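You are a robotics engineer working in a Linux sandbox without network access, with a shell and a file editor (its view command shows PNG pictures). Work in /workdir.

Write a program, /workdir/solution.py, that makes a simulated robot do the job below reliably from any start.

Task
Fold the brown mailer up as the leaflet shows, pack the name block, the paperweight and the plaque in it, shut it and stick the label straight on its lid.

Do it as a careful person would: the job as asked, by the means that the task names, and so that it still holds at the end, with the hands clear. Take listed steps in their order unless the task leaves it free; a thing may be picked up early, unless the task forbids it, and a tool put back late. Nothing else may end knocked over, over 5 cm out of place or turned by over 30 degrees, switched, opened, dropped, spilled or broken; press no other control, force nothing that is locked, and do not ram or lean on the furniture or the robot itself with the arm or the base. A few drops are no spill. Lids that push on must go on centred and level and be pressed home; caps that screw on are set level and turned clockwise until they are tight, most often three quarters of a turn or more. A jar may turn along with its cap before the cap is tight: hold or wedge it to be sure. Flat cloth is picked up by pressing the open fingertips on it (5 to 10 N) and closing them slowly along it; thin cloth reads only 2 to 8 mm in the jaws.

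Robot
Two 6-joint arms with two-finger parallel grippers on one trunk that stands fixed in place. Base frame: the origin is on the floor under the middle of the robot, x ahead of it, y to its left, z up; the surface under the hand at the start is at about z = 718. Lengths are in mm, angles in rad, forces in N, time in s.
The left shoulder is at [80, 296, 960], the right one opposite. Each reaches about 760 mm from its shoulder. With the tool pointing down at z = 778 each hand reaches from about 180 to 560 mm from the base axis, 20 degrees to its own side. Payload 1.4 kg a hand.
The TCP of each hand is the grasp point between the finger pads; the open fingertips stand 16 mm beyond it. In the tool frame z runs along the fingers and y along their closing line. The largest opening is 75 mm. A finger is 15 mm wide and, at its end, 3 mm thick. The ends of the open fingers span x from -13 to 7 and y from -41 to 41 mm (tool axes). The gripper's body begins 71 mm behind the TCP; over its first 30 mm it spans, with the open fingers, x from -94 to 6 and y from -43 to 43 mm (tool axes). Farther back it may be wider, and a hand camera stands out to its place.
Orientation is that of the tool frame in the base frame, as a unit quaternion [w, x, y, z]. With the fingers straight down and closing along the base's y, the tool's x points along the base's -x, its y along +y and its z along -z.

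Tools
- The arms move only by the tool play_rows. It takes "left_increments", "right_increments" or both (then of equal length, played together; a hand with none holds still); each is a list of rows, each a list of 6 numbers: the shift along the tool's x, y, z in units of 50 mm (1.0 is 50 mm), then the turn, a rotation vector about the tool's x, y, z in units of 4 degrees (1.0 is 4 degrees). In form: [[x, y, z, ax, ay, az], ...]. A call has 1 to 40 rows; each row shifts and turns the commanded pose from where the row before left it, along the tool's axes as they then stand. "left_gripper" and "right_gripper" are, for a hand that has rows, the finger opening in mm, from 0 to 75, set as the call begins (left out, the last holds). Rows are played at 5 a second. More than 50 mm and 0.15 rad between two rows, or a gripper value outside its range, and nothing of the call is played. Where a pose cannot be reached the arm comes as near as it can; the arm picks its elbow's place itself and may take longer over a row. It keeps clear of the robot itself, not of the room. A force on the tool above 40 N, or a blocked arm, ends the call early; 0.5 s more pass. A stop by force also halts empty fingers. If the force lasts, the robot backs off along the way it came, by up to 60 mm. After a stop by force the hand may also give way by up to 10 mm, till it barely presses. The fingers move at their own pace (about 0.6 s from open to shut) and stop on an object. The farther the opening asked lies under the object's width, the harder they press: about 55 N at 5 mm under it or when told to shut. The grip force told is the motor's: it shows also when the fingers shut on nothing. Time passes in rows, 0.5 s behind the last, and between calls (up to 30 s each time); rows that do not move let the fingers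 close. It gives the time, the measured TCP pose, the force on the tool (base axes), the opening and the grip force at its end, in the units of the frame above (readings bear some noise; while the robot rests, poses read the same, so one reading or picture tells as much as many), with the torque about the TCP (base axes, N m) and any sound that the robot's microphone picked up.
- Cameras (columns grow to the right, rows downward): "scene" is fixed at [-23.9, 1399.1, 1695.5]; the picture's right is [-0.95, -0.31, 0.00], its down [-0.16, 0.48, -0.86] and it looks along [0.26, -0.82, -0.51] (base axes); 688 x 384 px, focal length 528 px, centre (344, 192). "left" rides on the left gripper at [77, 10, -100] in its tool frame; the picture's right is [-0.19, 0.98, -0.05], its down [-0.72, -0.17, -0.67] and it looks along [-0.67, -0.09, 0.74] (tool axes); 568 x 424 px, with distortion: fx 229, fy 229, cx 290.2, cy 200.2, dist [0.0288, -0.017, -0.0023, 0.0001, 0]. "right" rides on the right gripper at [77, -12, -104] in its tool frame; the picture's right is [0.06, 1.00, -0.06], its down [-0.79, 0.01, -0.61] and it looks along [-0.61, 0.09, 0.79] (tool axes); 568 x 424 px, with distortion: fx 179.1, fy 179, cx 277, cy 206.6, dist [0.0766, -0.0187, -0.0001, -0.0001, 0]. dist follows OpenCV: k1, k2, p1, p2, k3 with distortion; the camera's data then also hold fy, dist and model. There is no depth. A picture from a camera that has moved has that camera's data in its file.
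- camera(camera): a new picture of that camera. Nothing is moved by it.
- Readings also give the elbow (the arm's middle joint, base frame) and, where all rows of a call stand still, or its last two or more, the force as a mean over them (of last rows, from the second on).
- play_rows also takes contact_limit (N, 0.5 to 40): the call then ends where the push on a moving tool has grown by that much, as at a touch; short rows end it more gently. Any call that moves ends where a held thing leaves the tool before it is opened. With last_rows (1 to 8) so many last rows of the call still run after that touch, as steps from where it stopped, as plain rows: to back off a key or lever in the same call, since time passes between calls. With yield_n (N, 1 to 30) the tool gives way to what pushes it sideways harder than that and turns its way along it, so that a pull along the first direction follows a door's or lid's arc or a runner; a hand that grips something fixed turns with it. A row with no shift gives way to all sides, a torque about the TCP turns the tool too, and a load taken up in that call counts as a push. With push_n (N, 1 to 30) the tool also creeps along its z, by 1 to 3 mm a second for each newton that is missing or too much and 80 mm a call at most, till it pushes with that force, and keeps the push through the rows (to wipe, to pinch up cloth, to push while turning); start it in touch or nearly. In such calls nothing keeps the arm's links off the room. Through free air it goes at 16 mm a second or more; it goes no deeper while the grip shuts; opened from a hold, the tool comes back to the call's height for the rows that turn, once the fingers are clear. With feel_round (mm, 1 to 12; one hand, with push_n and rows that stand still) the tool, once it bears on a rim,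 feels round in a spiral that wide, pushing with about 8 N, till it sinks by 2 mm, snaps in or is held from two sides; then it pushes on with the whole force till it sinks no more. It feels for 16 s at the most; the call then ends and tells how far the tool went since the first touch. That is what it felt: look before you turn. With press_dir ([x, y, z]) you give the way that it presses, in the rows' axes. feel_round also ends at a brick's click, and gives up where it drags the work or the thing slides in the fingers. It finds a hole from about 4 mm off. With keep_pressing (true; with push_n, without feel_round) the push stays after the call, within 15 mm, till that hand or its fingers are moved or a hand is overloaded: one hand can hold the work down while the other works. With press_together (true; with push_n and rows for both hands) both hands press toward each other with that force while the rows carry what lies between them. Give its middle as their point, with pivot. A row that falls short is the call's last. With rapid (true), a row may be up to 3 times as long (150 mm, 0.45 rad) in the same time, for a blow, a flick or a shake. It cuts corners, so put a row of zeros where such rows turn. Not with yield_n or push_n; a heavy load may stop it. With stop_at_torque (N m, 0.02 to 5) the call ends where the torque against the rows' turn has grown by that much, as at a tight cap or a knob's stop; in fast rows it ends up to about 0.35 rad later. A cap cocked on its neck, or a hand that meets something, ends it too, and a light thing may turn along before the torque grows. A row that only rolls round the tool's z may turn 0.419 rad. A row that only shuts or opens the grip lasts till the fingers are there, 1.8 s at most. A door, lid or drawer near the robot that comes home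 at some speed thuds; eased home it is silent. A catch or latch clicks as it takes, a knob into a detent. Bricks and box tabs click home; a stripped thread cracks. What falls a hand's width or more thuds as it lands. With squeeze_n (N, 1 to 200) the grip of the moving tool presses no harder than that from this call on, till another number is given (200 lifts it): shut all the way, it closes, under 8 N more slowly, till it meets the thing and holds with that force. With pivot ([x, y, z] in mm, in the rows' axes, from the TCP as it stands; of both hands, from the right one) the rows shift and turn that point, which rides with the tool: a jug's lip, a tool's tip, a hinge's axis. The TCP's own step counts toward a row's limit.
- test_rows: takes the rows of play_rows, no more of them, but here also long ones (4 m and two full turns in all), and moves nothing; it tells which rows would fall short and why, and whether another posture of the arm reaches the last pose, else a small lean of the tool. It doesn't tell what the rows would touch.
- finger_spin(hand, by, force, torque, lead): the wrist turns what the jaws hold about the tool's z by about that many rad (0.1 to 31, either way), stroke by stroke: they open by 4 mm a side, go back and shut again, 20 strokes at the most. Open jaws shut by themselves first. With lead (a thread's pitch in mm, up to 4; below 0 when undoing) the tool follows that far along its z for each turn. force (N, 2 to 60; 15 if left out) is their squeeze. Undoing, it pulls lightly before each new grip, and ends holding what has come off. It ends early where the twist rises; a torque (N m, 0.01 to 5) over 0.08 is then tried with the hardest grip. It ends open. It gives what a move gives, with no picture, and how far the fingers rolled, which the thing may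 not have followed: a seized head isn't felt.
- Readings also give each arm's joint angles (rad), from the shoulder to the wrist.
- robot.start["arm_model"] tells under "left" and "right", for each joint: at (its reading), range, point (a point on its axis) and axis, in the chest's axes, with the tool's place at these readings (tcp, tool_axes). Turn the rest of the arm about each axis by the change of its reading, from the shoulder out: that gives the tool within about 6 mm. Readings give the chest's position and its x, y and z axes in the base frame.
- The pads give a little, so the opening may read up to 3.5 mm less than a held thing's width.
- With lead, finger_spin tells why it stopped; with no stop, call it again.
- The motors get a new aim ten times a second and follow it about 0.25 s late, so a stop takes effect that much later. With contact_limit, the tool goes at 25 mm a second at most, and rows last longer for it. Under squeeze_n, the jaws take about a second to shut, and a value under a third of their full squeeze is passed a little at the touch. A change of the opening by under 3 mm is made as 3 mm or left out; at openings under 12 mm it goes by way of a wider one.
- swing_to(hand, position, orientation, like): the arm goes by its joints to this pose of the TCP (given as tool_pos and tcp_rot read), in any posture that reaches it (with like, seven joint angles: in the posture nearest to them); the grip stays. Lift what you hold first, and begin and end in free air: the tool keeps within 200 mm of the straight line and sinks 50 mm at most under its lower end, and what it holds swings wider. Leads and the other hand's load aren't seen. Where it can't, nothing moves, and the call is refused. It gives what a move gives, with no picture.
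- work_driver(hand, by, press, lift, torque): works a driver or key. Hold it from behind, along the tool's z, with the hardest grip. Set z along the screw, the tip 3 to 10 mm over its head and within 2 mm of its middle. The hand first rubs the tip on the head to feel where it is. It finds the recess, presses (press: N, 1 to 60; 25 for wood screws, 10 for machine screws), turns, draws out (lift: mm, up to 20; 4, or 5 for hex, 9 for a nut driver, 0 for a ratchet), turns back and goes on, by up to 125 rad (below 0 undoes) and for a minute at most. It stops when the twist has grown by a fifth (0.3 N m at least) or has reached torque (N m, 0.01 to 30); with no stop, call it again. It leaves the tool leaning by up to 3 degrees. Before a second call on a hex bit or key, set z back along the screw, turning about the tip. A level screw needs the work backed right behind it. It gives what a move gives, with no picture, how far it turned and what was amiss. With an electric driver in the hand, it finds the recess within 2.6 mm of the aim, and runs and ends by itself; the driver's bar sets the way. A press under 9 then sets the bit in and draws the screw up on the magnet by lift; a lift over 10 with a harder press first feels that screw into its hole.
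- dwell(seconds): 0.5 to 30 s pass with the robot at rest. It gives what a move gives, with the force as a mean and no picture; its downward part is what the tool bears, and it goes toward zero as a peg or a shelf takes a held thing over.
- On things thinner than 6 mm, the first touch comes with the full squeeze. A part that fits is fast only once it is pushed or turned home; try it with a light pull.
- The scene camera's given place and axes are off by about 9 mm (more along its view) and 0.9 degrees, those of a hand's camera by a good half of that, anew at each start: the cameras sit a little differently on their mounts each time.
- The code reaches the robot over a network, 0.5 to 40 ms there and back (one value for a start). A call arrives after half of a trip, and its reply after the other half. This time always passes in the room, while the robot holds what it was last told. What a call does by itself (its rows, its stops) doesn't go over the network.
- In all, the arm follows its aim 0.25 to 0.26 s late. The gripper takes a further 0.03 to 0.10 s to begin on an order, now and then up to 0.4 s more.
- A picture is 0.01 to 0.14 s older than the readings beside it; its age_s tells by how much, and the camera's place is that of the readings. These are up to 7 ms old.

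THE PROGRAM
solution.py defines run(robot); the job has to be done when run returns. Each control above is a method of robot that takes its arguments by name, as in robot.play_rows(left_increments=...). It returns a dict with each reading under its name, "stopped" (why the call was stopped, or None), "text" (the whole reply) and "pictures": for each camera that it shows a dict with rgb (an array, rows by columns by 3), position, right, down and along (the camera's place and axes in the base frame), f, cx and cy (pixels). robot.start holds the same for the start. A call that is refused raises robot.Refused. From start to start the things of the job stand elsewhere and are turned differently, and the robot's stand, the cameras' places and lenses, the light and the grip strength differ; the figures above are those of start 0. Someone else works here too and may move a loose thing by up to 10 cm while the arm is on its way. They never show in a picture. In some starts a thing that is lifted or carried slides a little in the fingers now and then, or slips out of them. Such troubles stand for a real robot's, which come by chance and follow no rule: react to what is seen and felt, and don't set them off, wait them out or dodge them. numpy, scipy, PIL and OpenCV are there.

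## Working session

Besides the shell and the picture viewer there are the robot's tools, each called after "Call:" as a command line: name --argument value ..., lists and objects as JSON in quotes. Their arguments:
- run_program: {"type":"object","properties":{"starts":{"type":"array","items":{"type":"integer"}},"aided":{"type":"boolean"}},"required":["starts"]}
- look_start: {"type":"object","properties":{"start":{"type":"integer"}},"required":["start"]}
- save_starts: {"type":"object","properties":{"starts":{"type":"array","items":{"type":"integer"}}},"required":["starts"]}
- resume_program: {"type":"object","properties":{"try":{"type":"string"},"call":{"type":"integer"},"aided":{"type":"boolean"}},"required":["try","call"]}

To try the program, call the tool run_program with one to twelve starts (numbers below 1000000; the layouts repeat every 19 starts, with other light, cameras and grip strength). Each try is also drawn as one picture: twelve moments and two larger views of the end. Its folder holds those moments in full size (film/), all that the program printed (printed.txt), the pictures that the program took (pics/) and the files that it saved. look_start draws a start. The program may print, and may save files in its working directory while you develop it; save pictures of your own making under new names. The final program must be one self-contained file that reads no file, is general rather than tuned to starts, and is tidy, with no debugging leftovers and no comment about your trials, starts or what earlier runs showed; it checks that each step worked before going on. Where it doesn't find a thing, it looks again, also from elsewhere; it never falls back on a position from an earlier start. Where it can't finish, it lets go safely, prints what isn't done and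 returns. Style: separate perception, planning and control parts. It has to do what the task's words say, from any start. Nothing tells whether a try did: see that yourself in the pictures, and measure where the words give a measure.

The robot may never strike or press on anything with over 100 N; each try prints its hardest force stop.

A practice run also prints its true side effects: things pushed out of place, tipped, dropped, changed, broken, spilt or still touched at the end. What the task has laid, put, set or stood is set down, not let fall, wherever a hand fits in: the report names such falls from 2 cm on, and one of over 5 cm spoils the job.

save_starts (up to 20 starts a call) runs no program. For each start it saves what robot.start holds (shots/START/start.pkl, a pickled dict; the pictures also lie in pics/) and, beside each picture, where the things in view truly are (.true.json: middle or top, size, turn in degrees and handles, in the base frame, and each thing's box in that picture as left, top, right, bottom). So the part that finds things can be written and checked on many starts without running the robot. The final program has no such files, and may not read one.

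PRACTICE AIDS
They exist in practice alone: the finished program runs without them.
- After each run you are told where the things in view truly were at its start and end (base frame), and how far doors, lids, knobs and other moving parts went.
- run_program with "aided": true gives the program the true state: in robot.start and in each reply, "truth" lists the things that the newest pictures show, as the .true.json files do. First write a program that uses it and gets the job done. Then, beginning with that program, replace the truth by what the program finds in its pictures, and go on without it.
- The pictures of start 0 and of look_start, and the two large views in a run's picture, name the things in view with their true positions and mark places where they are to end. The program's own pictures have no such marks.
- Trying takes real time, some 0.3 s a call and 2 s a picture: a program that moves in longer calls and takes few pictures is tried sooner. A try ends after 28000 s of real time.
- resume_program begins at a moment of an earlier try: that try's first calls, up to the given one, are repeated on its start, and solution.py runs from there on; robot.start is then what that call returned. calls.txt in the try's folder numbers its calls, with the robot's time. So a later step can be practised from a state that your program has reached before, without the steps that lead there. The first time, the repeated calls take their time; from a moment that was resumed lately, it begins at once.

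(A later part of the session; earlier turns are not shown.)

Call:
run_program --starts '[57,58,60,61,64,65]' --aided true

```text
start 57: the program ran to its end; ended at 460 s after 173 calls; force stops 2, the hardest at 48 N; side effects: none; picture: runs/103_start57/film.png
truly, at the start (base frame, mm): brown mailer middle [348.0, 55.0, 719.0], turned -104.0 degrees; name block middle [280.0, 279.0, 727.0], turned -32.0 degrees; brown mailer inside top [352.0, 54.0, 721.0], turned -104.0 degrees; paperweight middle [506.0, 215.0, 726.0], turned 172.0 degrees; plaque middle [595.0, 267.0, 726.0], turned -151.0 degrees; label middle [557.0, -175.0, 793.0], turned -118.0 degrees; brown mailer right outer wall middle [319.0, -58.0, 719.0], turned to -0.0 degrees (shut 90.0, open 0.0); brown mailer right wall top middle [312.0, -88.0, 719.0], turned to 0.0 degrees (shut 90.0, open 0.0); brown mailer right inner wall middle [304.0, -117.0, 719.0], turned to 0.0 degrees (shut 90.0, open 0.0); brown mailer right back ear middle [398.0, -70.0, 719.0], turned to 0.0 degrees (shut 90.0, open 0.0); brown mailer right front ear middle [244.0, -30.0, 719.0], turned to -0.0 degrees (shut 90.0, open 0.0); brown mailer back wall middle [427.0, 35.0, 719.0], turned to -0.0 degrees (shut 90.0, open 0.0); brown mailer front wall middle [270.0, 75.0, 719.0], turned to 0.0 degrees (shut 90.0, open 0.0); brown mailer right lid wing middle [480.0, -79.0, 719.0], turned to 0.0 degrees (shut 90.0, open 0.0); brown mailer lid middle [503.0, 15.0, 719.0], turned to -0.0 degrees (shut 90.0, open 0.0); brown mailer left outer wall middle [377.0, 167.0, 719.0], turned to -0.0 degrees (shut 90.0, open 0.0)
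truly, at the end (base frame, mm): brown mailer middle [375.0, 111.0, 719.0], turned -131.0 degrees; name block middle [280.0, 279.0, 727.0], turned -32.0 degrees; brown mailer inside top [378.0, 109.0, 721.0], turned -131.0 degrees; paperweight middle [521.0, 402.0, 726.0], turned -135.0 degrees; plaque middle [595.0, 267.0, 726.0], turned -151.0 degrees; label middle [557.0, -175.0, 793.0], turned -118.0 degrees; brown mailer left front ear middle [384.0, 245.0, 719.0], turned to 0.0 degrees (shut 90.0, open 0.0); brown mailer front wall middle [313.0, 164.0, 719.0], turned to 0.0 degrees (shut 90.0, open 0.0); brown mailer left outer wall middle [450.0, 199.0, 719.0], turned to 0.0 degrees (shut 90.0, open 0.0); brown mailer left wall top middle [470.0, 223.0, 719.0], turned to -0.1 degrees (shut 90.0, open 0.0); brown mailer left inner wall middle [490.0, 246.0, 719.0], turned to 0.1 degrees (shut 90.0, open 0.0); brown mailer right front ear middle [244.0, 81.0, 719.0], turned to 0.0 degrees (shut 90.0, open 0.0); brown mailer left back ear middle [505.0, 142.0, 719.0], turned to 0.1 degrees (shut 90.0, open 0.0)
truly, parts that move: brown mailer right outer wall turns from 90 (shut) to 0 (open) degrees: -0 at the start, -0 to -0 on the way, 0 at the end; brown mailer right wall top turns from 90 (shut) to 0 (open) degrees: 0 at the start, 0 to 0 on the way, 0 at the end; brown mailer right inner wall turns from 90 (shut) to 0 (open) degrees: 0 at the start, 0 to 0 on the way, 0 at the end; brown mailer right back ear turns from 90 (shut) to 0 (open) degrees: 0 at the start, 0 to 0 on the way, 0 at the end; brown mailer right front ear turns from 90 (shut) to 0 (open) degrees: -0 at the start, -0 to -0 on the way, 0 at the end; brown mailer back wall turns from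 90 (shut) to 0 (open) degrees: -0 at the start, -0 to -0 on the way, -0 at the end; brown mailer front wall turns from 90 (shut) to 0 (open) degrees: 0 at the start, 0 to 0 on the way, 0 at the end; brown mailer right lid wing turns from 90 (shut) to 0 (open) degrees: 0 at the start, 0 to 0 on the way, 0 at the end

start 58: the program ran to its end; ended at 983 s after 356 calls; force stops 0; side effects: none; picture: runs/103_start58/film.png
truly, at the start (base frame, mm): brown mailer middle [268.0, 51.0, 714.0], turned -99.0 degrees; name block middle [263.0, 327.0, 722.0], turned -121.0 degrees; brown mailer inside top [272.0, 50.0, 716.0], turned -99.0 degrees; paperweight middle [461.0, 191.0, 721.0], turned -138.0 degrees; plaque middle [355.0, 290.0, 721.0], turned -44.0 degrees; label middle [353.0, -410.0, 788.0], turned -89.0 degrees; brown mailer right outer wall middle [250.0, -64.0, 714.0], turned to -0.0 degrees (shut 90.0, open 0.0); brown mailer right wall top middle [246.0, -94.0, 714.0], turned to 0.0 degrees (shut 90.0, open 0.0); brown mailer right back ear middle [330.0, -68.0, 714.0], turned to 0.0 degrees (shut 90.0, open 0.0); brown mailer right inner wall middle [241.0, -124.0, 714.0], turned to 0.0 degrees (shut 90.0, open 0.0); brown mailer right front ear middle [173.0, -44.0, 714.0], turned to -0.0 degrees (shut 90.0, open 0.0); brown mailer back wall middle [348.0, 39.0, 714.0], turned to -0.0 degrees (shut 90.0, open 0.0); brown mailer front wall middle [188.0, 63.0, 714.0], turned to 0.0 degrees (shut 90.0, open 0.0); brown mailer left inner wall middle [295.0, 226.0, 714.0], turned to 0.0 degrees (shut 90.0, open 0.0); brown mailer left wall top middle [290.0, 196.0, 714.0], turned to 0.0 degrees (shut 90.0, open 0.0);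 brown mailer right lid wing middle [413.0, -69.0, 714.0], turned to 0.0 degrees (shut 90.0, open 0.0)
truly, at the end (base frame, mm): brown mailer middle [359.0, 114.0, 714.0], turned -20.0 degrees; name block middle [258.0, 345.0, 722.0], turned -134.0 degrees; brown mailer inside top [361.0, 118.0, 716.0], turned -20.0 degrees; paperweight middle [559.0, 474.0, 721.0], turned 95.0 degrees; plaque middle [259.0, 479.0, 721.0], turned 80.0 degrees; label middle [353.0, -410.0, 788.0], turned -89.0 degrees; label feeder middle [396.0, -409.0, 750.0], turned -89.0 degrees; brown mailer left lid wing middle [322.0, 298.0, 714.0], turned to 0.1 degrees (shut 90.0, open 0.0); brown mailer left back ear middle [284.0, 225.0, 714.0], turned to 0.2 degrees (shut 90.0, open 0.0); brown mailer tuck flap middle [438.0, 336.0, 714.0], turned to -0.0 degrees (shut 90.0, open 0.0); brown mailer lid middle [413.0, 265.0, 714.0], turned to -0.1 degrees (shut 90.0, open 0.0); brown mailer back wall middle [386.0, 190.0, 714.0], turned to 0.0 degrees (shut 90.0, open 0.0); brown mailer left wall top middle [221.0, 163.0, 714.0], turned to 0.0 degrees (shut 90.0, open 0.0); brown mailer left inner wall middle [192.0, 173.0, 714.0], turned to 0.0 degrees (shut 90.0, open 0.0); brown mailer left outer wall middle [250.0, 153.0, 714.0], turned to 0.0 degrees (shut 90.0, open 0.0); brown mailer right lid wing middle [505.0, 233.0, 714.0], turned to 0.0 degrees (shut 90.0, open 0.0)
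truly, parts that move: brown mailer right outer wall turns from 90 (shut) to 0 (open) degrees: -0 at the start, -0 to 0.1 on the way, 0.1 at the end; brown mailer right wall top turns from 90 (shut) to 0 (open) degrees: 0 at the start, -0.2 to 0 on the way, -0.1 at the end; brown mailer right back ear turns from 90 (shut) to 0 (open) degrees: 0 at the start, 0 to 0 on the way, 0 at the end; brown mailer right inner wall turns from 90 (shut) to 0 (open) degrees: 0 at the start, 0 to 0.2 on the way, 0.1 at the end; brown mailer right front ear turns from 90 (shut) to 0 (open) degrees: -0 at the start, -0 to -0 on the way, 0 at the end; brown mailer back wall turns from 90 (shut) to 0 (open) degrees: -0 at the start, -0 to 12.5 on the way, 0 at the end; brown mailer front wall turns from 90 (shut) to 0 (open) degrees: 0 at the start, 0 to 56.6 on the way, 24.8 at the end; brown mailer left inner wall turns from 90 (shut) to 0 (open) degrees: 0 at the start, 0 to 0 on the way, 0 at the end

start 60: the program ran to its end; ended at 558 s after 212 calls; force stops 0; side effects: none; picture: runs/103_start60/film.png
truly, at the start (base frame, mm): brown mailer middle [435.0, -40.0, 731.0], turned -28.0 degrees; name block middle [375.0, 213.0, 738.0], turned 95.0 degrees; brown mailer inside top [437.0, -36.0, 732.0], turned -28.0 degrees; paperweight middle [597.0, 316.0, 737.0], turned -91.0 degrees; plaque middle [504.0, 346.0, 737.0], turned 166.0 degrees; label middle [477.0, -305.0, 805.0], turned -62.0 degrees; label feeder middle [515.0, -284.0, 767.0], turned -62.0 degrees; brown mailer front wall middle [398.0, -111.0, 731.0], turned to 0.0 degrees (shut 90.0, open 0.0); brown mailer right front ear middle [494.0, -160.0, 731.0], turned to -0.0 degrees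 (shut 90.0, open 0.0)
truly, at the end (base frame, mm): brown mailer middle [435.0, -45.0, 731.0], turned -29.0 degrees; name block middle [375.0, 213.0, 738.0], turned 95.0 degrees; brown mailer inside top [437.0, -42.0, 732.0], turned -29.0 degrees; paperweight middle [597.0, 316.0, 737.0], turned -91.0 degrees; plaque middle [504.0, 346.0, 737.0], turned 166.0 degrees; label middle [477.0, -305.0, 805.0], turned -62.0 degrees; label feeder middle [515.0, -284.0, 767.0], turned -62.0 degrees; brown mailer left lid wing middle [427.0, 143.0, 731.0], turned to 0.0 degrees (shut 90.0, open 0.0); brown mailer front wall middle [397.0, -114.0, 742.0], turned to 24.3 degrees (shut 90.0, open 0.0); brown mailer left front ear middle [303.0, -61.0, 742.0], turned to -0.0 degrees (shut 90.0, open 0.0); brown mailer right front ear middle [492.0, -165.0, 742.0], turned to 0.0 degrees (shut 90.0, open 0.0); brown mailer left back ear middle [378.0, 77.0, 731.0], turned to 0.0 degrees (shut 90.0, open 0.0); brown mailer left inner wall middle [279.0, 40.0, 731.0], turned to -0.0 degrees (shut 90.0, open 0.0); brown mailer left wall top middle [306.0, 26.0, 731.0], turned to -0.0 degrees (shut 90.0, open 0.0)
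truly, parts that move: brown mailer front wall turns from 90 (shut) to 0 (open) degrees: 0 at the start, 0 to 55.6 on the way, 24.3 at the end; brown mailer right front ear turns from 90 (shut) to 0 (open) degrees: -0 at the start, -0 to -0 on the way, 0 at the end; brown mailer left lid wing turns from 90 (shut) to 0 (open) degrees: 0 at the start, 0 to 0 on the way, 0 at the end; brown mailer left back ear turns from 90 (shut) to 0 (open) degrees: 0 at the start, 0 to 0 on the way, 0 at the end; brown mailer left inner wall turns from 90 (shut) to 0 (open) degrees: 0 at the start, 0 to 0 on the way, -0 at the end; brown mailer left wall top turns from 90 (shut) to 0 (open) degrees: 0 at the start, 0 to 0 on the way, -0 at the end; brown mailer left outer wall turns from 90 (shut) to 0 (open) degrees: -0 at the start, -0 to 0.3 on the way, 0.2 at the end; brown mailer tuck flap turns from 90 (shut) to 0 (open) degrees: -0 at the start, -0 to 5 on the way, 0.1 at the end

start 61: the program ran to its end; ended at 788 s after 289 calls; force stops 0; side effects: none; picture: runs/103_start61/film.png
truly, at the start (base frame, mm): brown mailer middle [338.0, 125.0, 726.0], turned -86.0 degrees; name block middle [283.0, 359.0, 733.0], turned -179.0 degrees; brown mailer inside top [342.0, 126.0, 727.0], turned -86.0 degrees; paperweight middle [490.0, 408.0, 732.0], turned 7.0 degrees; plaque middle [638.0, 377.0, 732.0], turned -77.0 degrees; label middle [514.0, -128.0, 800.0], turned -102.0 degrees; brown mailer right front ear middle [267.0, 11.0, 726.0], turned to -0.0 degrees (shut 90.0, open 0.0); brown mailer left inner wall middle [325.0, 302.0, 726.0], turned to 0.0 degrees (shut 90.0, open 0.0); brown mailer right outer wall middle [347.0, 10.0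, 726.0], turned to -0.0 degrees (shut 90.0, open 0.0); brown mailer right wall top middle [350.0, -21.0, 726.0], turned to 0.0 degrees (shut 90.0, open 0.0); brown mailer right inner wall middle [352.0, -51.0, 726.0], turned to 0.0 degrees (shut 90.0, open 0.0); brown mailer left wall top middle [327.0, 272.0, 726.0], turned to 0.0 degrees (shut 90.0, open 0.0); brown mailer front wall middle [258.0, 119.0, 726.0], turned to 0.0 degrees (shut 90.0, open 0.0); brown mailer left outer wall middle [329.0, 241.0, 726.0], turned to -0.0 degrees (shut 90.0, open 0.0); brown mailer left front ear middle [251.0, 227.0, 726.0], turned to -0.0 degrees (shut 90.0, open 0.0); brown mailer right back ear middle [426.0, 24.0, 726.0], turned to 0.0 degrees (shut 90.0, open 0.0)
truly, at the end (base frame, mm): brown mailer middle [393.0, 98.0, 726.0], turned -18.0 degrees; name block middle [283.0, 359.0, 733.0], turned -179.0 degrees; brown mailer inside top [395.0, 102.0, 728.0], turned -18.0 degrees; paperweight middle [495.0, 553.0, 733.0], turned 149.0 degrees; plaque middle [638.0, 377.0, 732.0], turned -77.0 degrees; label middle [514.0, -128.0, 800.0], turned -102.0 degrees; brown mailer left lid wing middle [350.0, 281.0, 726.0], turned to -0.0 degrees (shut 90.0, open 0.0); brown mailer left back ear middle [315.0, 207.0, 726.0], turned to 0.0 degrees (shut 90.0, open 0.0); brown mailer tuck flap middle [465.0, 323.0, 726.0], turned to 0.4 degrees (shut 90.0, open 0.0); brown mailer left inner wall middle [225.0, 152.0, 726.0], turned to -0.0 degrees (shut 90.0, open 0.0); brown mailer lid middle [442.0, 251.0, 726.0], turned to 0.0 degrees (shut 90.0, open 0.0); brown mailer left wall top middle [253.0, 143.0, 726.0], turned to -0.0 degrees (shut 90.0, open 0.0); brown mailer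 left outer wall middle [283.0, 133.0, 726.0], turned to 0.1 degrees (shut 90.0, open 0.0); brown mailer back wall middle [418.0, 175.0, 726.0], turned to 0.0 degrees (shut 90.0, open 0.0); brown mailer left front ear middle [267.0, 57.0, 737.0], turned to -0.0 degrees (shut 90.0, open 0.0); brown mailer right lid wing middle [535.0, 222.0, 726.0], turned to -0.0 degrees (shut 90.0, open 0.0)
truly, parts that move: brown mailer right front ear turns from 90 (shut) to 0 (open) degrees: -0 at the start, -0 to -0 on the way, -0 at the end; brown mailer left inner wall turns from 90 (shut) to 0 (open) degrees: 0 at the start, 0 to 0 on the way, -0 at the end; brown mailer right outer wall turns from 90 (shut) to 0 (open) degrees: -0 at the start, -0 to 0.1 on the way, 0 at the end; brown mailer right wall top turns from 90 (shut) to 0 (open) degrees: 0 at the start, -0.2 to 0.5 on the way, 0.4 at the end; brown mailer right inner wall turns from 90 (shut) to 0 (open) degrees: 0 at the start, 0 to 0.2 on the way, 0.1 at the end; brown mailer left wall top turns from 90 (shut) to 0 (open) degrees: 0 at the start, 0 to 0 on the way, -0 at the end; brown mailer front wall turns from 90 (shut) to 0 (open) degrees: 0 at the start, 0 to 57.2 on the way, 25 at the end; brown mailer left outer wall turns from 90 (shut) to 0 (open) degrees: -0 at the start, -0 to 0.1 on the way, 0.1 at the end

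start 64: the program ran to its end; ended at 629 s after 236 calls; force stops 0; side effects: none; picture: runs/103_start64/film.png
truly, at the start (base frame, mm): brown mailer middle [394.0, 45.0, 721.0], turned -142.0 degrees; name block middle [310.0, 250.0, 729.0], turned 92.0 degrees; brown mailer inside top [396.0, 42.0, 723.0], turned -142.0 degrees; paperweight middle [392.0, 349.0, 728.0], turned -152.0 degrees; plaque middle [484.0, 423.0, 728.0], turned 45.0 degrees; label middle [491.0, -299.0, 795.0], turned -91.0 degrees; brown mailer left front ear middle [430.0, 174.0, 721.0], turned to -0.0 degrees (shut 90.0, open 0.0); brown mailer front wall middle [344.0, 108.0, 721.0], turned to 0.0 degrees (shut 90.0, open 0.0); brown mailer left wall top middle [510.0, 135.0, 721.0], turned to 0.0 degrees (shut 90.0, open 0.0); brown mailer left inner wall middle [534.0, 154.0, 721.0], turned to 0.0 degrees (shut 90.0, open 0.0); brown mailer left outer wall middle [485.0, 116.0, 721.0], turned to -0.0 degrees (shut 90.0, open 0.0); label feeder middle [534.0, -300.0, 757.0], turned -91.0 degrees; brown mailer right lid wing middle [416.0, -142.0, 721.0], turned to 0.0 degrees (shut 90.0, open 0.0); brown mailer right front ear middle [259.0, 41.0, 721.0], turned to -0.0 degrees (shut 90.0, open 0.0); brown mailer left back ear middle [528.0, 49.0, 721.0], turned to 0.0 degrees (shut 90.0, open 0.0); brown mailer right back ear middle [357.0, -85.0, 721.0], turned to 0.0 degrees (shut 90.0, open 0.0)
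truly, at the end (base frame, mm): brown mailer middle [381.0, 14.0, 721.0], turned 171.0 degrees; name block middle [310.0, 250.0, 729.0], turned 92.0 degrees; brown mailer inside top [380.0, 10.0, 723.0], turned 171.0 degrees; paperweight middle [392.0, 349.0, 728.0], turned -152.0 degrees; plaque middle [484.0, 423.0, 728.0], turned 45.0 degrees; label middle [491.0, -299.0, 795.0], turned -91.0 degrees; brown mailer tuck flap middle [343.0, -219.0, 721.0], turned to -0.0 degrees (shut 90.0, open 0.0); brown mailer right lid wing middle [259.0, -129.0, 721.0], turned to -0.0 degrees (shut 90.0, open 0.0); brown mailer lid middle [355.0, -144.0, 721.0], turned to -0.0 degrees (shut 90.0, open 0.0); label feeder middle [534.0, -300.0, 757.0], turned -91.0 degrees; brown mailer right front ear middle [287.0, 108.0, 732.0], turned to -0.0 degrees (shut 90.0, open 0.0); brown mailer left lid wing middle [451.0, -161.0, 721.0], turned to 0.0 degrees (shut 90.0, open 0.0); brown mailer front wall middle [394.0, 92.0, 732.0], turned to 24.2 degrees (shut 90.0, open 0.0); brown mailer back wall middle [368.0, -66.0, 721.0], turned to 0.0 degrees (shut 90.0, open 0.0); brown mailer right back ear middle [261.0, -47.0, 721.0], turned to 0.0 degrees (shut 90.0, open 0.0); brown mailer right inner wall middle [206.0, 43.0, 721.0], turned to -0.0 degrees (shut 90.0, open 0.0)
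truly, parts that move: brown mailer left front ear turns from 90 (shut) to 0 (open) degrees: -0 at the start, -0 to -0 on the way, 0 at the end; brown mailer front wall turns from 90 (shut) to 0 (open) degrees: 0 at the start, 0 to 56 on the way, 24.2 at the end; brown mailer left wall top turns from 90 (shut) to 0 (open) degrees: 0 at the start, -0.2 to 0 on the way, -0.1 at the end; brown mailer left inner wall turns from 90 (shut) to 0 (open) degrees: 0 at the start, 0 to 0.2 on the way, 0.1 at the end; brown mailer left outer wall turns from 90 (shut) to 0 (open) degrees: -0 at the start, -0 to 0.2 on the way, 0.1 at the end; brown mailer right lid wing turns from 90 (shut) to 0 (open) degrees: 0 at the start, 0 to 0 on the way, -0 at the end; brown mailer right front ear turns from 90 (shut) to 0 (open) degrees: -0 at the start, -0 to -0 on the way, -0 at the end; brown mailer left back ear turns from 90 (shut) to 0 (open) degrees: 0 at the start, 0 to 0 on the way, 0 at the end

start 65: the program ran to its end; ended at 554 s after 214 calls; force stops 0; side effects: none; picture: runs/103_start65/film.png
truly, at the start (base frame, mm): brown mailer middle [458.0, 58.0, 726.0], turned 168.0 degrees; name block middle [267.0, 302.0, 733.0], turned 65.0 degrees; brown mailer inside top [457.0, 54.0, 727.0], turned 168.0 degrees; paperweight middle [361.0, 422.0, 732.0], turned -68.0 degrees; plaque middle [478.0, 274.0, 732.0], turned -171.0 degrees; label middle [549.0, -261.0, 800.0], turned -78.0 degrees; brown mailer right front ear middle [368.0, 158.0, 726.0], turned to -0.0 degrees (shut 90.0, open 0.0); brown mailer right inner wall middle [284.0, 94.0, 726.0], turned to 0.0 degrees (shut 90.0, open 0.0); brown mailer right wall top middle [314.0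, 88.0, 726.0], turned to 0.0 degrees (shut 90.0, open 0.0); brown mailer right outer wall middle [344.0, 82.0, 726.0], turned to -0.0 degrees (shut 90.0, open 0.0); brown mailer front wall middle [474.0, 137.0, 726.0], turned to 0.0 degrees (shut 90.0, open 0.0); brown mailer tuck flap middle [410.0, -173.0, 726.0], turned to -0.0 degrees (shut 90.0, open 0.0); brown mailer right back ear middle [335.0, 2.0, 726.0], turned to 0.0 degrees (shut 90.0, open 0.0); label feeder middle [591.0, -252.0, 762.0], turned -78.0 degrees; brown mailer right lid wing middle [330.0, -80.0, 726.0], turned to 0.0 degrees (shut 90.0, open 0.0); brown mailer lid middle [425.0, -99.0, 726.0], turned to -0.0 degrees (shut 90.0, open 0.0)
truly, at the end (base frame, mm): brown mailer middle [458.0, 65.0, 726.0], turned 169.0 degrees; name block middle [267.0, 302.0, 733.0], turned 65.0 degrees; brown mailer inside top [458.0, 61.0, 727.0], turned 169.0 degrees; paperweight middle [361.0, 422.0, 732.0], turned -68.0 degrees; plaque middle [478.0, 274.0, 732.0], turned -171.0 degrees; label middle [549.0, -261.0, 800.0], turned -78.0 degrees; brown mailer right front ear middle [367.0, 162.0, 736.0], turned to -0.0 degrees (shut 90.0, open 0.0); brown mailer tuck flap middle [412.0, -167.0, 726.0], turned to -0.2 degrees (shut 90.0, open 0.0); brown mailer right inner wall middle [285.0, 100.0, 726.0], turned to -0.0 degrees (shut 90.0, open 0.0); brown mailer right wall top middle [314.0, 94.0, 726.0], turned to -0.0 degrees (shut 90.0, open 0.0); brown mailer right outer wall middle [345.0, 88.0, 726.0], turned to 0.2 degrees (shut 90.0, open 0.0); brown mailer front wall middle [474.0, 142.0, 737.0], turned to 23.4 degrees (shut 90.0, open 0.0); brown mailer right lid wing middle [332.0,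 -74.0, 726.0], turned to 0.1 degrees (shut 90.0, open 0.0); brown mailer lid middle [427.0, -93.0, 726.0], turned to 0.1 degrees (shut 90.0, open 0.0); label feeder middle [591.0, -252.0, 762.0], turned -78.0 degrees
truly, parts that move: brown mailer right front ear turns from 90 (shut) to 0 (open) degrees: -0 at the start, -0 to -0 on the way, -0 at the end; brown mailer right inner wall turns from 90 (shut) to 0 (open) degrees: 0 at the start, 0 to 0 on the way, -0 at the end; brown mailer right wall top turns from 90 (shut) to 0 (open) degrees: 0 at the start, 0 to 0 on the way, -0 at the end; brown mailer right outer wall turns from 90 (shut) to 0 (open) degrees: -0 at the start, -0 to 0.5 on the way, 0.2 at the end; brown mailer front wall turns from 90 (shut) to 0 (open) degrees: 0 at the start, 0 to 54.2 on the way, 23.4 at the end; brown mailer tuck flap turns from 90 (shut) to 0 (open) degrees: -0 at the start, -0.2 to 5.6 on the way, -0.2 at the end; brown mailer right back ear turns from 90 (shut) to 0 (open) degrees: 0 at the start, 0 to 0 on the way, 0 at the end; brown mailer right lid wing turns from 90 (shut) to 0 (open) degrees: 0 at the start, 0 to 0.1 on the way, 0.1 at the end
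```

```bash
cd /workdir; python tools/l.py 103
```

```text
== 103_start57
S1@44 M44 l-1[176,0]>[400,60,-180] carry 47 paperweight l [510,214,27] > [525,400,80] put 65 pap[-379,84,7,-31,0] =[348,55,-104] err[0,0,0,0] M76 l-1[176,0]>[400,100,-180] > 85 l row4 43 N > 86 stopped (left hand): the force on the tool passed its limit at 48 N (the readings are !! 103 lost 1 4 =[375,111,-131] err[0,-1,1,0] F112 l-1[0]r2 !! 116 the mailer has moved @ glance:96 = err[0,-1,1,0] F129 l-1[0]r1 = err[0,-1,1,0] F146 l-1[0]r2 = err[0,-2,1,0] !! 172 could not pry the front wall up: the mailer has moved @ complete:45
== 103_start58
S1@44 M44 l-1[176,0]>[360,120,-170] carry 47 plaque l [350,290,316] > [400,425,0] put 66 pla[-392,80,7,99,0] =[268,51,-99] err[0,0,0,0] M77 l-1[176,0]>[360,160,-170] carry 80 paperweight l [453,192,-12] > [550,475,-140] put 99 pap[-463,221,7,-166,0] = err[0,0,0,0] M110 l+1[0,236]>[360,120,-20] =[308,171,-41] err[1,0,0,0] F134 r+1[30]r0 =[306,169,-41] f25 err[1,1,0,1]
S2@175 M175 l+1[176,0]>[360,120,-20] =[359,118,-20] err[1,-1,0,1] carry 199 plaque l [401,428,0] > [250,475,80] put 218 pla[-217,305,7,100,0] = err[1,-1,0,1] F229 l-1[30]r0 =[359,114,-20] err[1,-1,0,1] F271 l-1[30]r0 = err[1,-1,0,1] F313 l-1[15]r0 = err[1,-1,0,1] !! 355 could not fold the back wall: it does not stay as it should @ complete:45
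== 103_start60
S1@44 F44 r-1[0]r0 =[435,-40,-28] f24 err[0,0,0,0]
S2@85 F85 l-1[30]r0 = err[1,0,0,0] F127 l-1[30]r1 =[435,-45,-29] err[0,0,0,0] F169 l-1[30]r0 = err[1,0,0,0] !! 211 could not fold the back wall: it does not stay as it should @ complete:45
== 103_start61
S1@44 M44 l+1[176,0]>[400,100,-10] =[355,121,-57] err[0,0,-1,0] F67 r+1[0]r0 =[355,122,-57] f25 err[1,0,-1,0]
S2@108 M108 l+1[115,0]>[400,100,-10] =[394,101,-17] err[0,-1,-1,0] carry 133 paperweight l [496,408,-2] > [500,550,140] put 151 pap[-36,462,7,166,0] = err[0,-1,-1,0] F162 l-1[30]r0 = err[0,-1,-1,0] F204 l-1[30]r0 =[393,98,-18] err[0,-1,-1,0] F246 l-1[30]r1 = err[0,-1,0,0] !! 288 could not fold the back wall: it does not stay as it should @ complete:45
== 103_start64
S1@44 F44 l+1[0]r0 =[393,45,-142] f24 err[-1,0,0,0]
S2@84 M84 l-1[176,0]>[380,0,-190] =[380,9,170] err[0,0,0,0] F106 r+1[0]r0 =[381,12,170] err[-1,0,0,0] F149 r+1[0]r1 = err[0,0,0,0] F192 r+1[0]r0 =[381,14,171] err[-1,0,0,-1] !! 235 could not fold the back wall: it does not stay as it should @ complete:45
== 103_start65
S1@44 F44 l+1[0]r0 =[458,58,168] f23 err[-1,-1,0,0]
S2@84 F84 r+1[15]r0 =[458,60,168] err[-1,-1,0,-1] F127 r+1[15]r1 =[458,61,169] err[-1,-1,-1,-1] F170 r+1[30]r0 =[458,65,169] err[-1,-1,0,-1] !! 213 could not fold the back wall: it does not stay as it should @ complete:45
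```

```bash
cd /workdir && wc -l src/*.py && cat src/folds.py
```

```text
    96 src/arm.py
   203 src/belief.py
   317 src/folds.py
   132 src/geometry.py
   270 src/hands.py
   177 src/job.py
    90 src/loads.py
   123 src/mailer.py
   142 src/motion.py
   258 src/planner.py
    56 src/route.py
   144 src/shape.py
   121 src/sight.py
   134 src/steps.py
   240 src/things.py
  2503 total
from hands import *

# ======================================================================================================
# Control: what a hand does to the mailer, in the mailer's frame and for its right side
# ======================================================================================================

PRY_GAP, CREASE_TIME, FLAP = 40, 8, 32


def at(point, R, force=(0, 0, 0), offset=0):
    return Key(tool_at(np.asarray(point, float), R, offset), np.asarray(force, float))


def raised(key, height):
    return Key(shift(0, 0, height) @ key.pose)


def backed(key, distance):
    return Key(key.pose @ shift(0, 0, -distance))


def bearing(key, newtons):
    return Key(key.pose, -newtons * Z)


def across(toward, lean, camera, tilt):
    """A tool that closes along an azimuth and leans that way, then tilts toward its camera (1: at the left)."""
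    return leaning(toward, lean, toward + 90 * camera) @ turn(1, -tilt * DEG)


class Crease:
    """Puts a fingertip on the outer face of a panel that hinges on the floor."""

    def __init__(self, name, along, camera, tilt):
        self.outward, self.camera, self.tilt = PANELS[name].outward, camera, tilt
        self.origin = PANELS[name].hinge + along * abs(np.cross(Z, self.outward))

    def key(self, fold, radius, lean, gap=0, push=0, lift=0, down=0, above=0):
        out, normal = (np.cos(a * DEG) * self.outward + np.sin(a * DEG) * Z for a in (fold, fold + 90))
        R = across(np.arctan2(self.outward[1], self.outward[0]) / DEG, lean, self.camera, self.tilt)
        return at(self.origin + radius * out - HALF_CARD * normal + (above + self.tilt / 15) * Z, R,
                  lift * normal - push * out - down * Z, self.camera * (gap / 2 if gap else -2.5))


def touch(hand, key, force):
    """Comes down on a key, ever more slowly, and presses there."""
    light = min(force, 7)
    hand.go(*(raised(key, height) for height in (12, 8, 6, 4, 2, 0)), bearing(key, light / 2), bearing(key, light),
            hold=1)
    hand.feel_height()
    hand.go(bearing(key, (light + force) / 2), bearing(key, force))


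def pin(hand, point, R, force, gap=0):
    key = at((*point, HALF_CARD)[:3], R)
    hand.reach(raised(key, 30), gap)
    hand.look()
    touch(hand, key, force)


def grip_wall(hand, point, R, force):
    key = at(point, R)
    hand.reach(raised(key, 45), 32)
    hand.look()
    hand.go(key)
    hand.grip(40, 1, 14)
    hand.go(bearing(key, force))


def right_walls(hand, lean):
    """Pinches the ends of both ears and presses them down, which pulls the front and back wall upright."""
    if hand.angles['back'] < 77:
        def on_ear(fold, force=0):
            T = about(PANELS['back'].hinge, X, fold - 90) @ at((85, 17, 12), leaning(-90, 40, -90)).pose
            return Key(T, -force * Z)

        hand.reach(backed(on_ear(hand.angles['back']), 60), 24)
        hand.look()
        hand.go(on_ear(hand.angles['back']))
        hand.grip(20, 1, 9)
        hand.go(on_ear(84, 4), on_ear(93, 4), on_ear(95, 8), hold=10)
        hand.go(on_ear(93))
        hand.go(gap=24, hold=2)
    else:
        hand.reach(at((85, 0, 68), leaning(-90, lean, -90)), 30)
        hand.look()
    key = at((85, 5, 8), leaning(-90, lean, -90))
    hand.go(raised(key, 9))
    hand.grip(22, 1, 9)
    hand.go(*(bearing(raised(key, height), force) for height, force in ((8, 5), (6, 9), (4, 13), (2, 13), (0, 13))))
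    hand.wait(CREASE_TIME / 2)
    hand.go(key)
    hand.go(gap=24, hold=3)
    hand.go(raised(key, 62))


def pin_upright(hand, lean, *pinning):
    right_walls(hand, lean)
    pin(hand, *pinning)


def pry(hand, crease, radius, angle, leans, pushes, lift):
    """Lifts a flat panel by the friction of one finger pad on its cut edge, till a crease yields."""
    def key(fold=0, out=0, **load):
        return crease.key(fold, radius + out, np.interp(fold, (0, angle), leans), PRY_GAP, **load)

    hand.reach(key(out=9, above=30), PRY_GAP)
    hand.look()
    touch(hand, key(out=7), 7)
    hand.go(key(out=7, down=1), key(push=6, down=3), key(push=13, down=5), hold=1, braced=True)
    hand.go(key(push=3, down=8), hold=1, braced=True)
    hand.go(key(push=pushes[0], down=4 + .4 * pushes[0]), braced=True)
    folds = np.r_[np.arange(-1, 3) / radius / DEG, np.linspace(4 / radius / DEG, angle, 10)]
    hand.go(*(key(fold, push=np.interp(fold, (0, angle), pushes), lift=np.interp(fold, (0, 15), (0, lift)))
              for fold in folds), braced=True)
    hand.go(key(angle), key(angle * .7), key(angle * .4), key(angle * .4, 14), braced=True)


def pry_front(hand, tilt):
    crease = Crease('front', 40, 1, tilt)
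    if hand.angles['front'] < 5:
        pry(hand, crease, 54, 30, (7, 7), (12, 14), 4)
    pry(hand, crease, 54, 64, (18, 33), (9, 4), 3.5)


def push_over(hand, crease, start):
    """Pushes a wall over, far enough to spring back to upright, and holds it there while its crease sets."""
    def key(fold, lift=0):
        return crease.key(fold, 45, np.interp(fold, (70, 140), (52, 40)), lift=lift)

    hand.go(*(key(fold, np.interp(fold, (40, 140), (3.5, 6.5)))
              for fold in (*np.linspace(start, 130, 11), 136, 141, 145, 148, 150, 152)))
    hand.wait(2 * CREASE_TIME)
    hand.go(*map(key, range(145, 59, -20)), crease.key(40, 70, 52))


def fold_front(hand, tilt):
    crease, rest = Crease('front', 40, 1, tilt), hand.angles['front']
    hand.reach(crease.key(max(rest - 25, 0), 85, 50, above=25), 0)
    hand.look()
    hand.go(crease.key(max(rest - 12, 8), 62, 50))
    push_over(hand, crease, rest)


def fold_back(hand, tilt):
    """Lifts the lid's far edge, slips in under it, and pushes it up, each time from nearer to the floor.

    In the end the lid rests on the other hand, which bends it straight again."""
    def key(fold, radius, torque=0):
        return crease.key(fold, radius, 55, lift=torque / radius)

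    crease, rest = Crease('back', 10, -1, tilt), hand.angles['back']
    if rest < 10:
        pry(hand, crease, 207, 22, (16, 16), (8, 9), 1.2)
        hand.go(crease.key(0, 224, 50, above=30), gap=0)
    else:
        hand.reach(crease.key(0, 224, 50, above=30), 0)
        hand.look()
    if rest < 20:
        hand.go(crease.key(0, 218, 50, above=12), crease.key(0, 213, 50, above=4),
                crease.key(0, 203, 50, push=1, above=4), crease.key(2, 195, 50, push=3, above=4),
                crease.key(8, 182, 55, push=2))
        hand.go(*(key(fold, 178, 240) for fold in range(15, 86, 10)), step=20, hold=15)
        hand.go(key(60, 180), key(35, 180), key(12, 180))
    if rest < 45:
        hand.go(key(10, 125), *(key(fold, 118, 240) for fold in range(25, 106, 10)), step=20, hold=15)
        hand.go(key(75, 120), key(45, 120), key(20, 110))
    hand.go(key(30, 45), step=20)
    push_over(hand, crease, 45)
    hand.go(key(20, 130), key(15, 180))


def fold_ear(hand, end, R):
    name = f'right {end} ear'
    rest = min(hand.angles[name], 0)

    def key(fold, radius=36, off=5, load=0):
        T = panel_frame(name, {**hand.angles, name: fold})
        y = PANELS[end].outward[1] * np.interp(fold, (45, 90, 140), (80, 69, 62))
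        return at(apply(T, (85 + radius, y, -off)), R, load * T[:3, 2])

    hand.reach(key(rest, 40, 18), 0)
    hand.look()
    hand.go(*(key(fold, load=min(2.5, (fold - rest) / 15)) for fold in (*np.arange(rest, 138, 15), 143)))
    hand.wait(CREASE_TIME)
    hand.go(*map(key, range(130, 39, -15)))


def raise_side(hand, tilt, lean):
    crease = Crease('right outer', -27, -1, tilt)
    if hand.angles['right outer'] < 15:
        pry(hand, crease, 116.5, 28, (12, 12), (8.5, 10), 1.5)
        hand.go(crease.key(0, 134, 38, above=40), gap=0)
    else:
        hand.reach(crease.key(0, 134, 38, above=40), 0)
        hand.look()
    hand.go(crease.key(0, 132, lean, above=15), crease.key(0, 127, lean, above=6),
            crease.key(0, 110, lean, push=1, above=6), crease.key(10, 100, lean, push=1),
            *(crease.key(fold, 100, lean, lift=1.5) for fold in (20, 35, 50, 65, 80)), hold=10)
    hand.go(*(crease.key(fold, 102, lean) for fold in (60, 40, 22)), crease.key(20, 135, 30))


def fold_side(hand, tilt, lean):
    """Stands the side up and rolls it over the ears with one finger, which keeps close to the creases.

    A rising pinch takes the tabs across the floor, and a falling one strokes them into their slots."""
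    def key(x, z, gap, inward=0, down=0, toward=-90):
        return at((x, -3, z), leaning(toward, lean, -90), (-inward, 0, -down), gap / 2 + 1.5)

    crease = Crease('right outer', -27, -1, tilt)
    if hand.angles['right top'] + hand.angles['right inner'] < 55:
        hand.reach(crease.key(15, 135, 30), 0)
        hand.look()
        hand.go(crease.key(12, 104, 40), *(crease.key(fold, radius, 38, lift=1.5)
                                           for fold, radius in ((24, 86), (40, 76), (55, 70), (68, 70))),
                key(95, 72, 0, 2, toward=-55), step=15)
        hand.go(key(80, 76, 44, 4, 1), key(68, 72, 44, 4, 3), key(60, 61, 44, 3, 4), key(56, 51, 44, 2, 5),
                gap=44, step=8, squeeze_n=200)
    else:
        hand.reach(crease.key(12, 110, 35), 0)
        hand.look()
        hand.go(*(crease.key(fold, radius, 42, lift=fold / 25)
                  for fold, radius in ((9, 65), (25, 48), (45, 44), (65, 44), (80, 44))),
                key(89, 46, 0, 4, toward=-55), step=15)
        hand.wait(CREASE_TIME)
        hand.go(key(104, 54, 0), key(104, 72, 0))
        hand.go(key(104, 72, 66), gap=66)
        hand.go(key(78, 69, 66, 1, 1), key(58, 63, 66, 1.5, 2), key(50, 56, 66, 1.5, 3), key(48, 47, 66, 1, 4), step=8)
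        hand.go(key(48, 46, 36, 4, 4), gap=36, step=5, hold=1, squeeze_n=200)
    hand.go(key(53, 38, 38, 0, 3), gap=38, step=5)
    hand.expect(hand.miss()[2] < 7 and norm(hand.miss()) < 15, 'the side is caught on the ears')
    hand.go(key(58, 23, 33, 0, 3), gap=33, step=5, hold=1)
    for height in (19, 15, 22):
        hand.go(key(68, height, 22), key(78.5, height + 3, 10), gap=0, step=3, hold=3, squeeze_n=200)
        hand.go(key(78.5, height, 10, 0, 4), gap=0, hold=2, squeeze_n=10)
        hand.go(key(78.5, height - 5, 10, 0, 14), step=2, hold=1)
        hand.go(key(78.5, height - 1, 10))
        if hand.heard_click():
            break
        hand.go(key(72, height, 18), gap=18, hold=2)
    hand.go(gap=30, hold=3, squeeze_n=200)
    hand.go(key(68.5, 70, 30))
    hand.go(key(80, 66, 0), gap=0, hold=2)
    hand.go(key(80, 57, 0), key(80, 57, 0, 0, 14), hold=2)
    hand.expect(hand.heard_click(), 'the tabs do not click home')


def bend_by_grip(hand, keys, back, time):
    """Takes a flap by its faces at the first key, bends it through the others, and eases it back."""
    hand.reach(backed(keys[0], 50), 30)
    hand.look()
    hand.go(keys[0])
    hand.grip(35, 1, 9)
    hand.go(*keys, hold=1)
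    hand.wait(time)
    hand.go(*back)
    hand.go(gap=30, hold=2)
    hand.go(backed(back[-1], 50))


def bend_wing(hand, slant):
    def key(fold):
        T = panel_frame('right wing', {**hand.angles, 'right wing': fold})
        return Key(T @ tool_at(np.array([101, 160.5, 0]), axes(-heading(90 - slant), X)))

    bend_by_grip(hand, [key(fold) for fold in np.linspace(hand.angles['right wing'], 100, 11)],
                 [key(fold) for fold in range(90, 54, -7)], 5)


def crimp_wing(hand, lean):
    """Straddles the lid from the side, which sweeps the wing in, and squeezes the two together."""
    def key(gap, inward=34, off=2, push=0):
        point = apply(panel_frame('lid', hand.angles), (77 - inward, 153.5, -off))
        return at(point, leaning(0, lean, 0), -push * X, -gap / 2)

    hand.reach(key(38, -48, 8), 38)
    hand.look()
    hand.go(*(key(38, inward, 7, 4) for inward in (-10, 10, 34)), step=12, hold=1)
    for gap in (24, 11 if hand.angles['right wing'] < 70 else 8):
        hand.go(key(gap), gap=gap, hold=3, squeeze_n=30)
    hand.wait(CREASE_TIME)
    hand.go(key(66, 34, 7), gap=66, hold=2)
    hand.go(key(66, -25, 7), step=15)


def bend_tuck(hand, slant):
    def key(lid, tuck, down=0):
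        T = panel_frame('tuck', {**hand.angles, 'lid': lid, 'tuck': tuck})
        return Key(T @ tool_at(np.array([45, 242, 0]), axes(-heading(90 - slant), X)), -down * Z)

    bend_by_grip(hand, [key(hand.angles['lid'], hand.angles['tuck']), key(-8, 45), key(-15, 85, 2), key(-28, 104, 3)],
                 [key(-22, 80), key(-16, 62)], CREASE_TIME)


def shut_lid(hand, tilt):
    """Presses the tuck flap down, pinches it against the lid, and so leads it in behind the front wall."""
    def on_flap(lid, tuck, gap, along=0, down=0):
        point = apply(panel_frame('tuck', {'back': 90, 'lid': lid, 'tuck': tuck}), (5, 212 + FLAP, -HALF_CARD))
        return at(point, across(-90, max(0, lid - 30), 1, tilt), -along * turn(0, lid * DEG) @ Z - down * Z,
                  gap / 2)

    def on_lid(lid, down):
        point = apply(panel_frame('lid', {'back': 90, 'lid': lid}), (5, 184, -HALF_CARD))
        return at(point, across(-90, 0, 1, tilt), -down * Z, -22)

    lid, tuck = hand.angles['back'] + hand.angles['lid'] - 90, hand.angles['tuck']
    hand.reach(raised(on_flap(lid, tuck, 52), 30), 52)
    hand.look()
    lid, tuck = hand.angles['back'] + hand.angles['lid'] - 90, hand.angles['tuck']
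    hand.go(raised(on_flap(lid, tuck, 52), 20), on_flap(lid, tuck, 52), on_flap(lid + 4, 90, 52, 6),
            on_flap(15, 108, 52, 7), on_flap(28, 117, 52, 7), step=6)
    hand.go(on_flap(30, 118, 35, 4), gap=35, hold=3, squeeze_n=200)
    hand.go(*(on_flap(fold, 118, 35, 0, 2.5) for fold in np.linspace(35, 71, 9)), step=8)
    hand.go(on_lid(75, 3), gap=44, hold=1)
    hand.go(on_lid(82, 3), on_lid(90, 3), on_lid(90, 8), step=6, hold=1)
    hand.expect(hand.miss()[2] < 8, 'the lid does not go down')
    hand.wait(CREASE_TIME)
```

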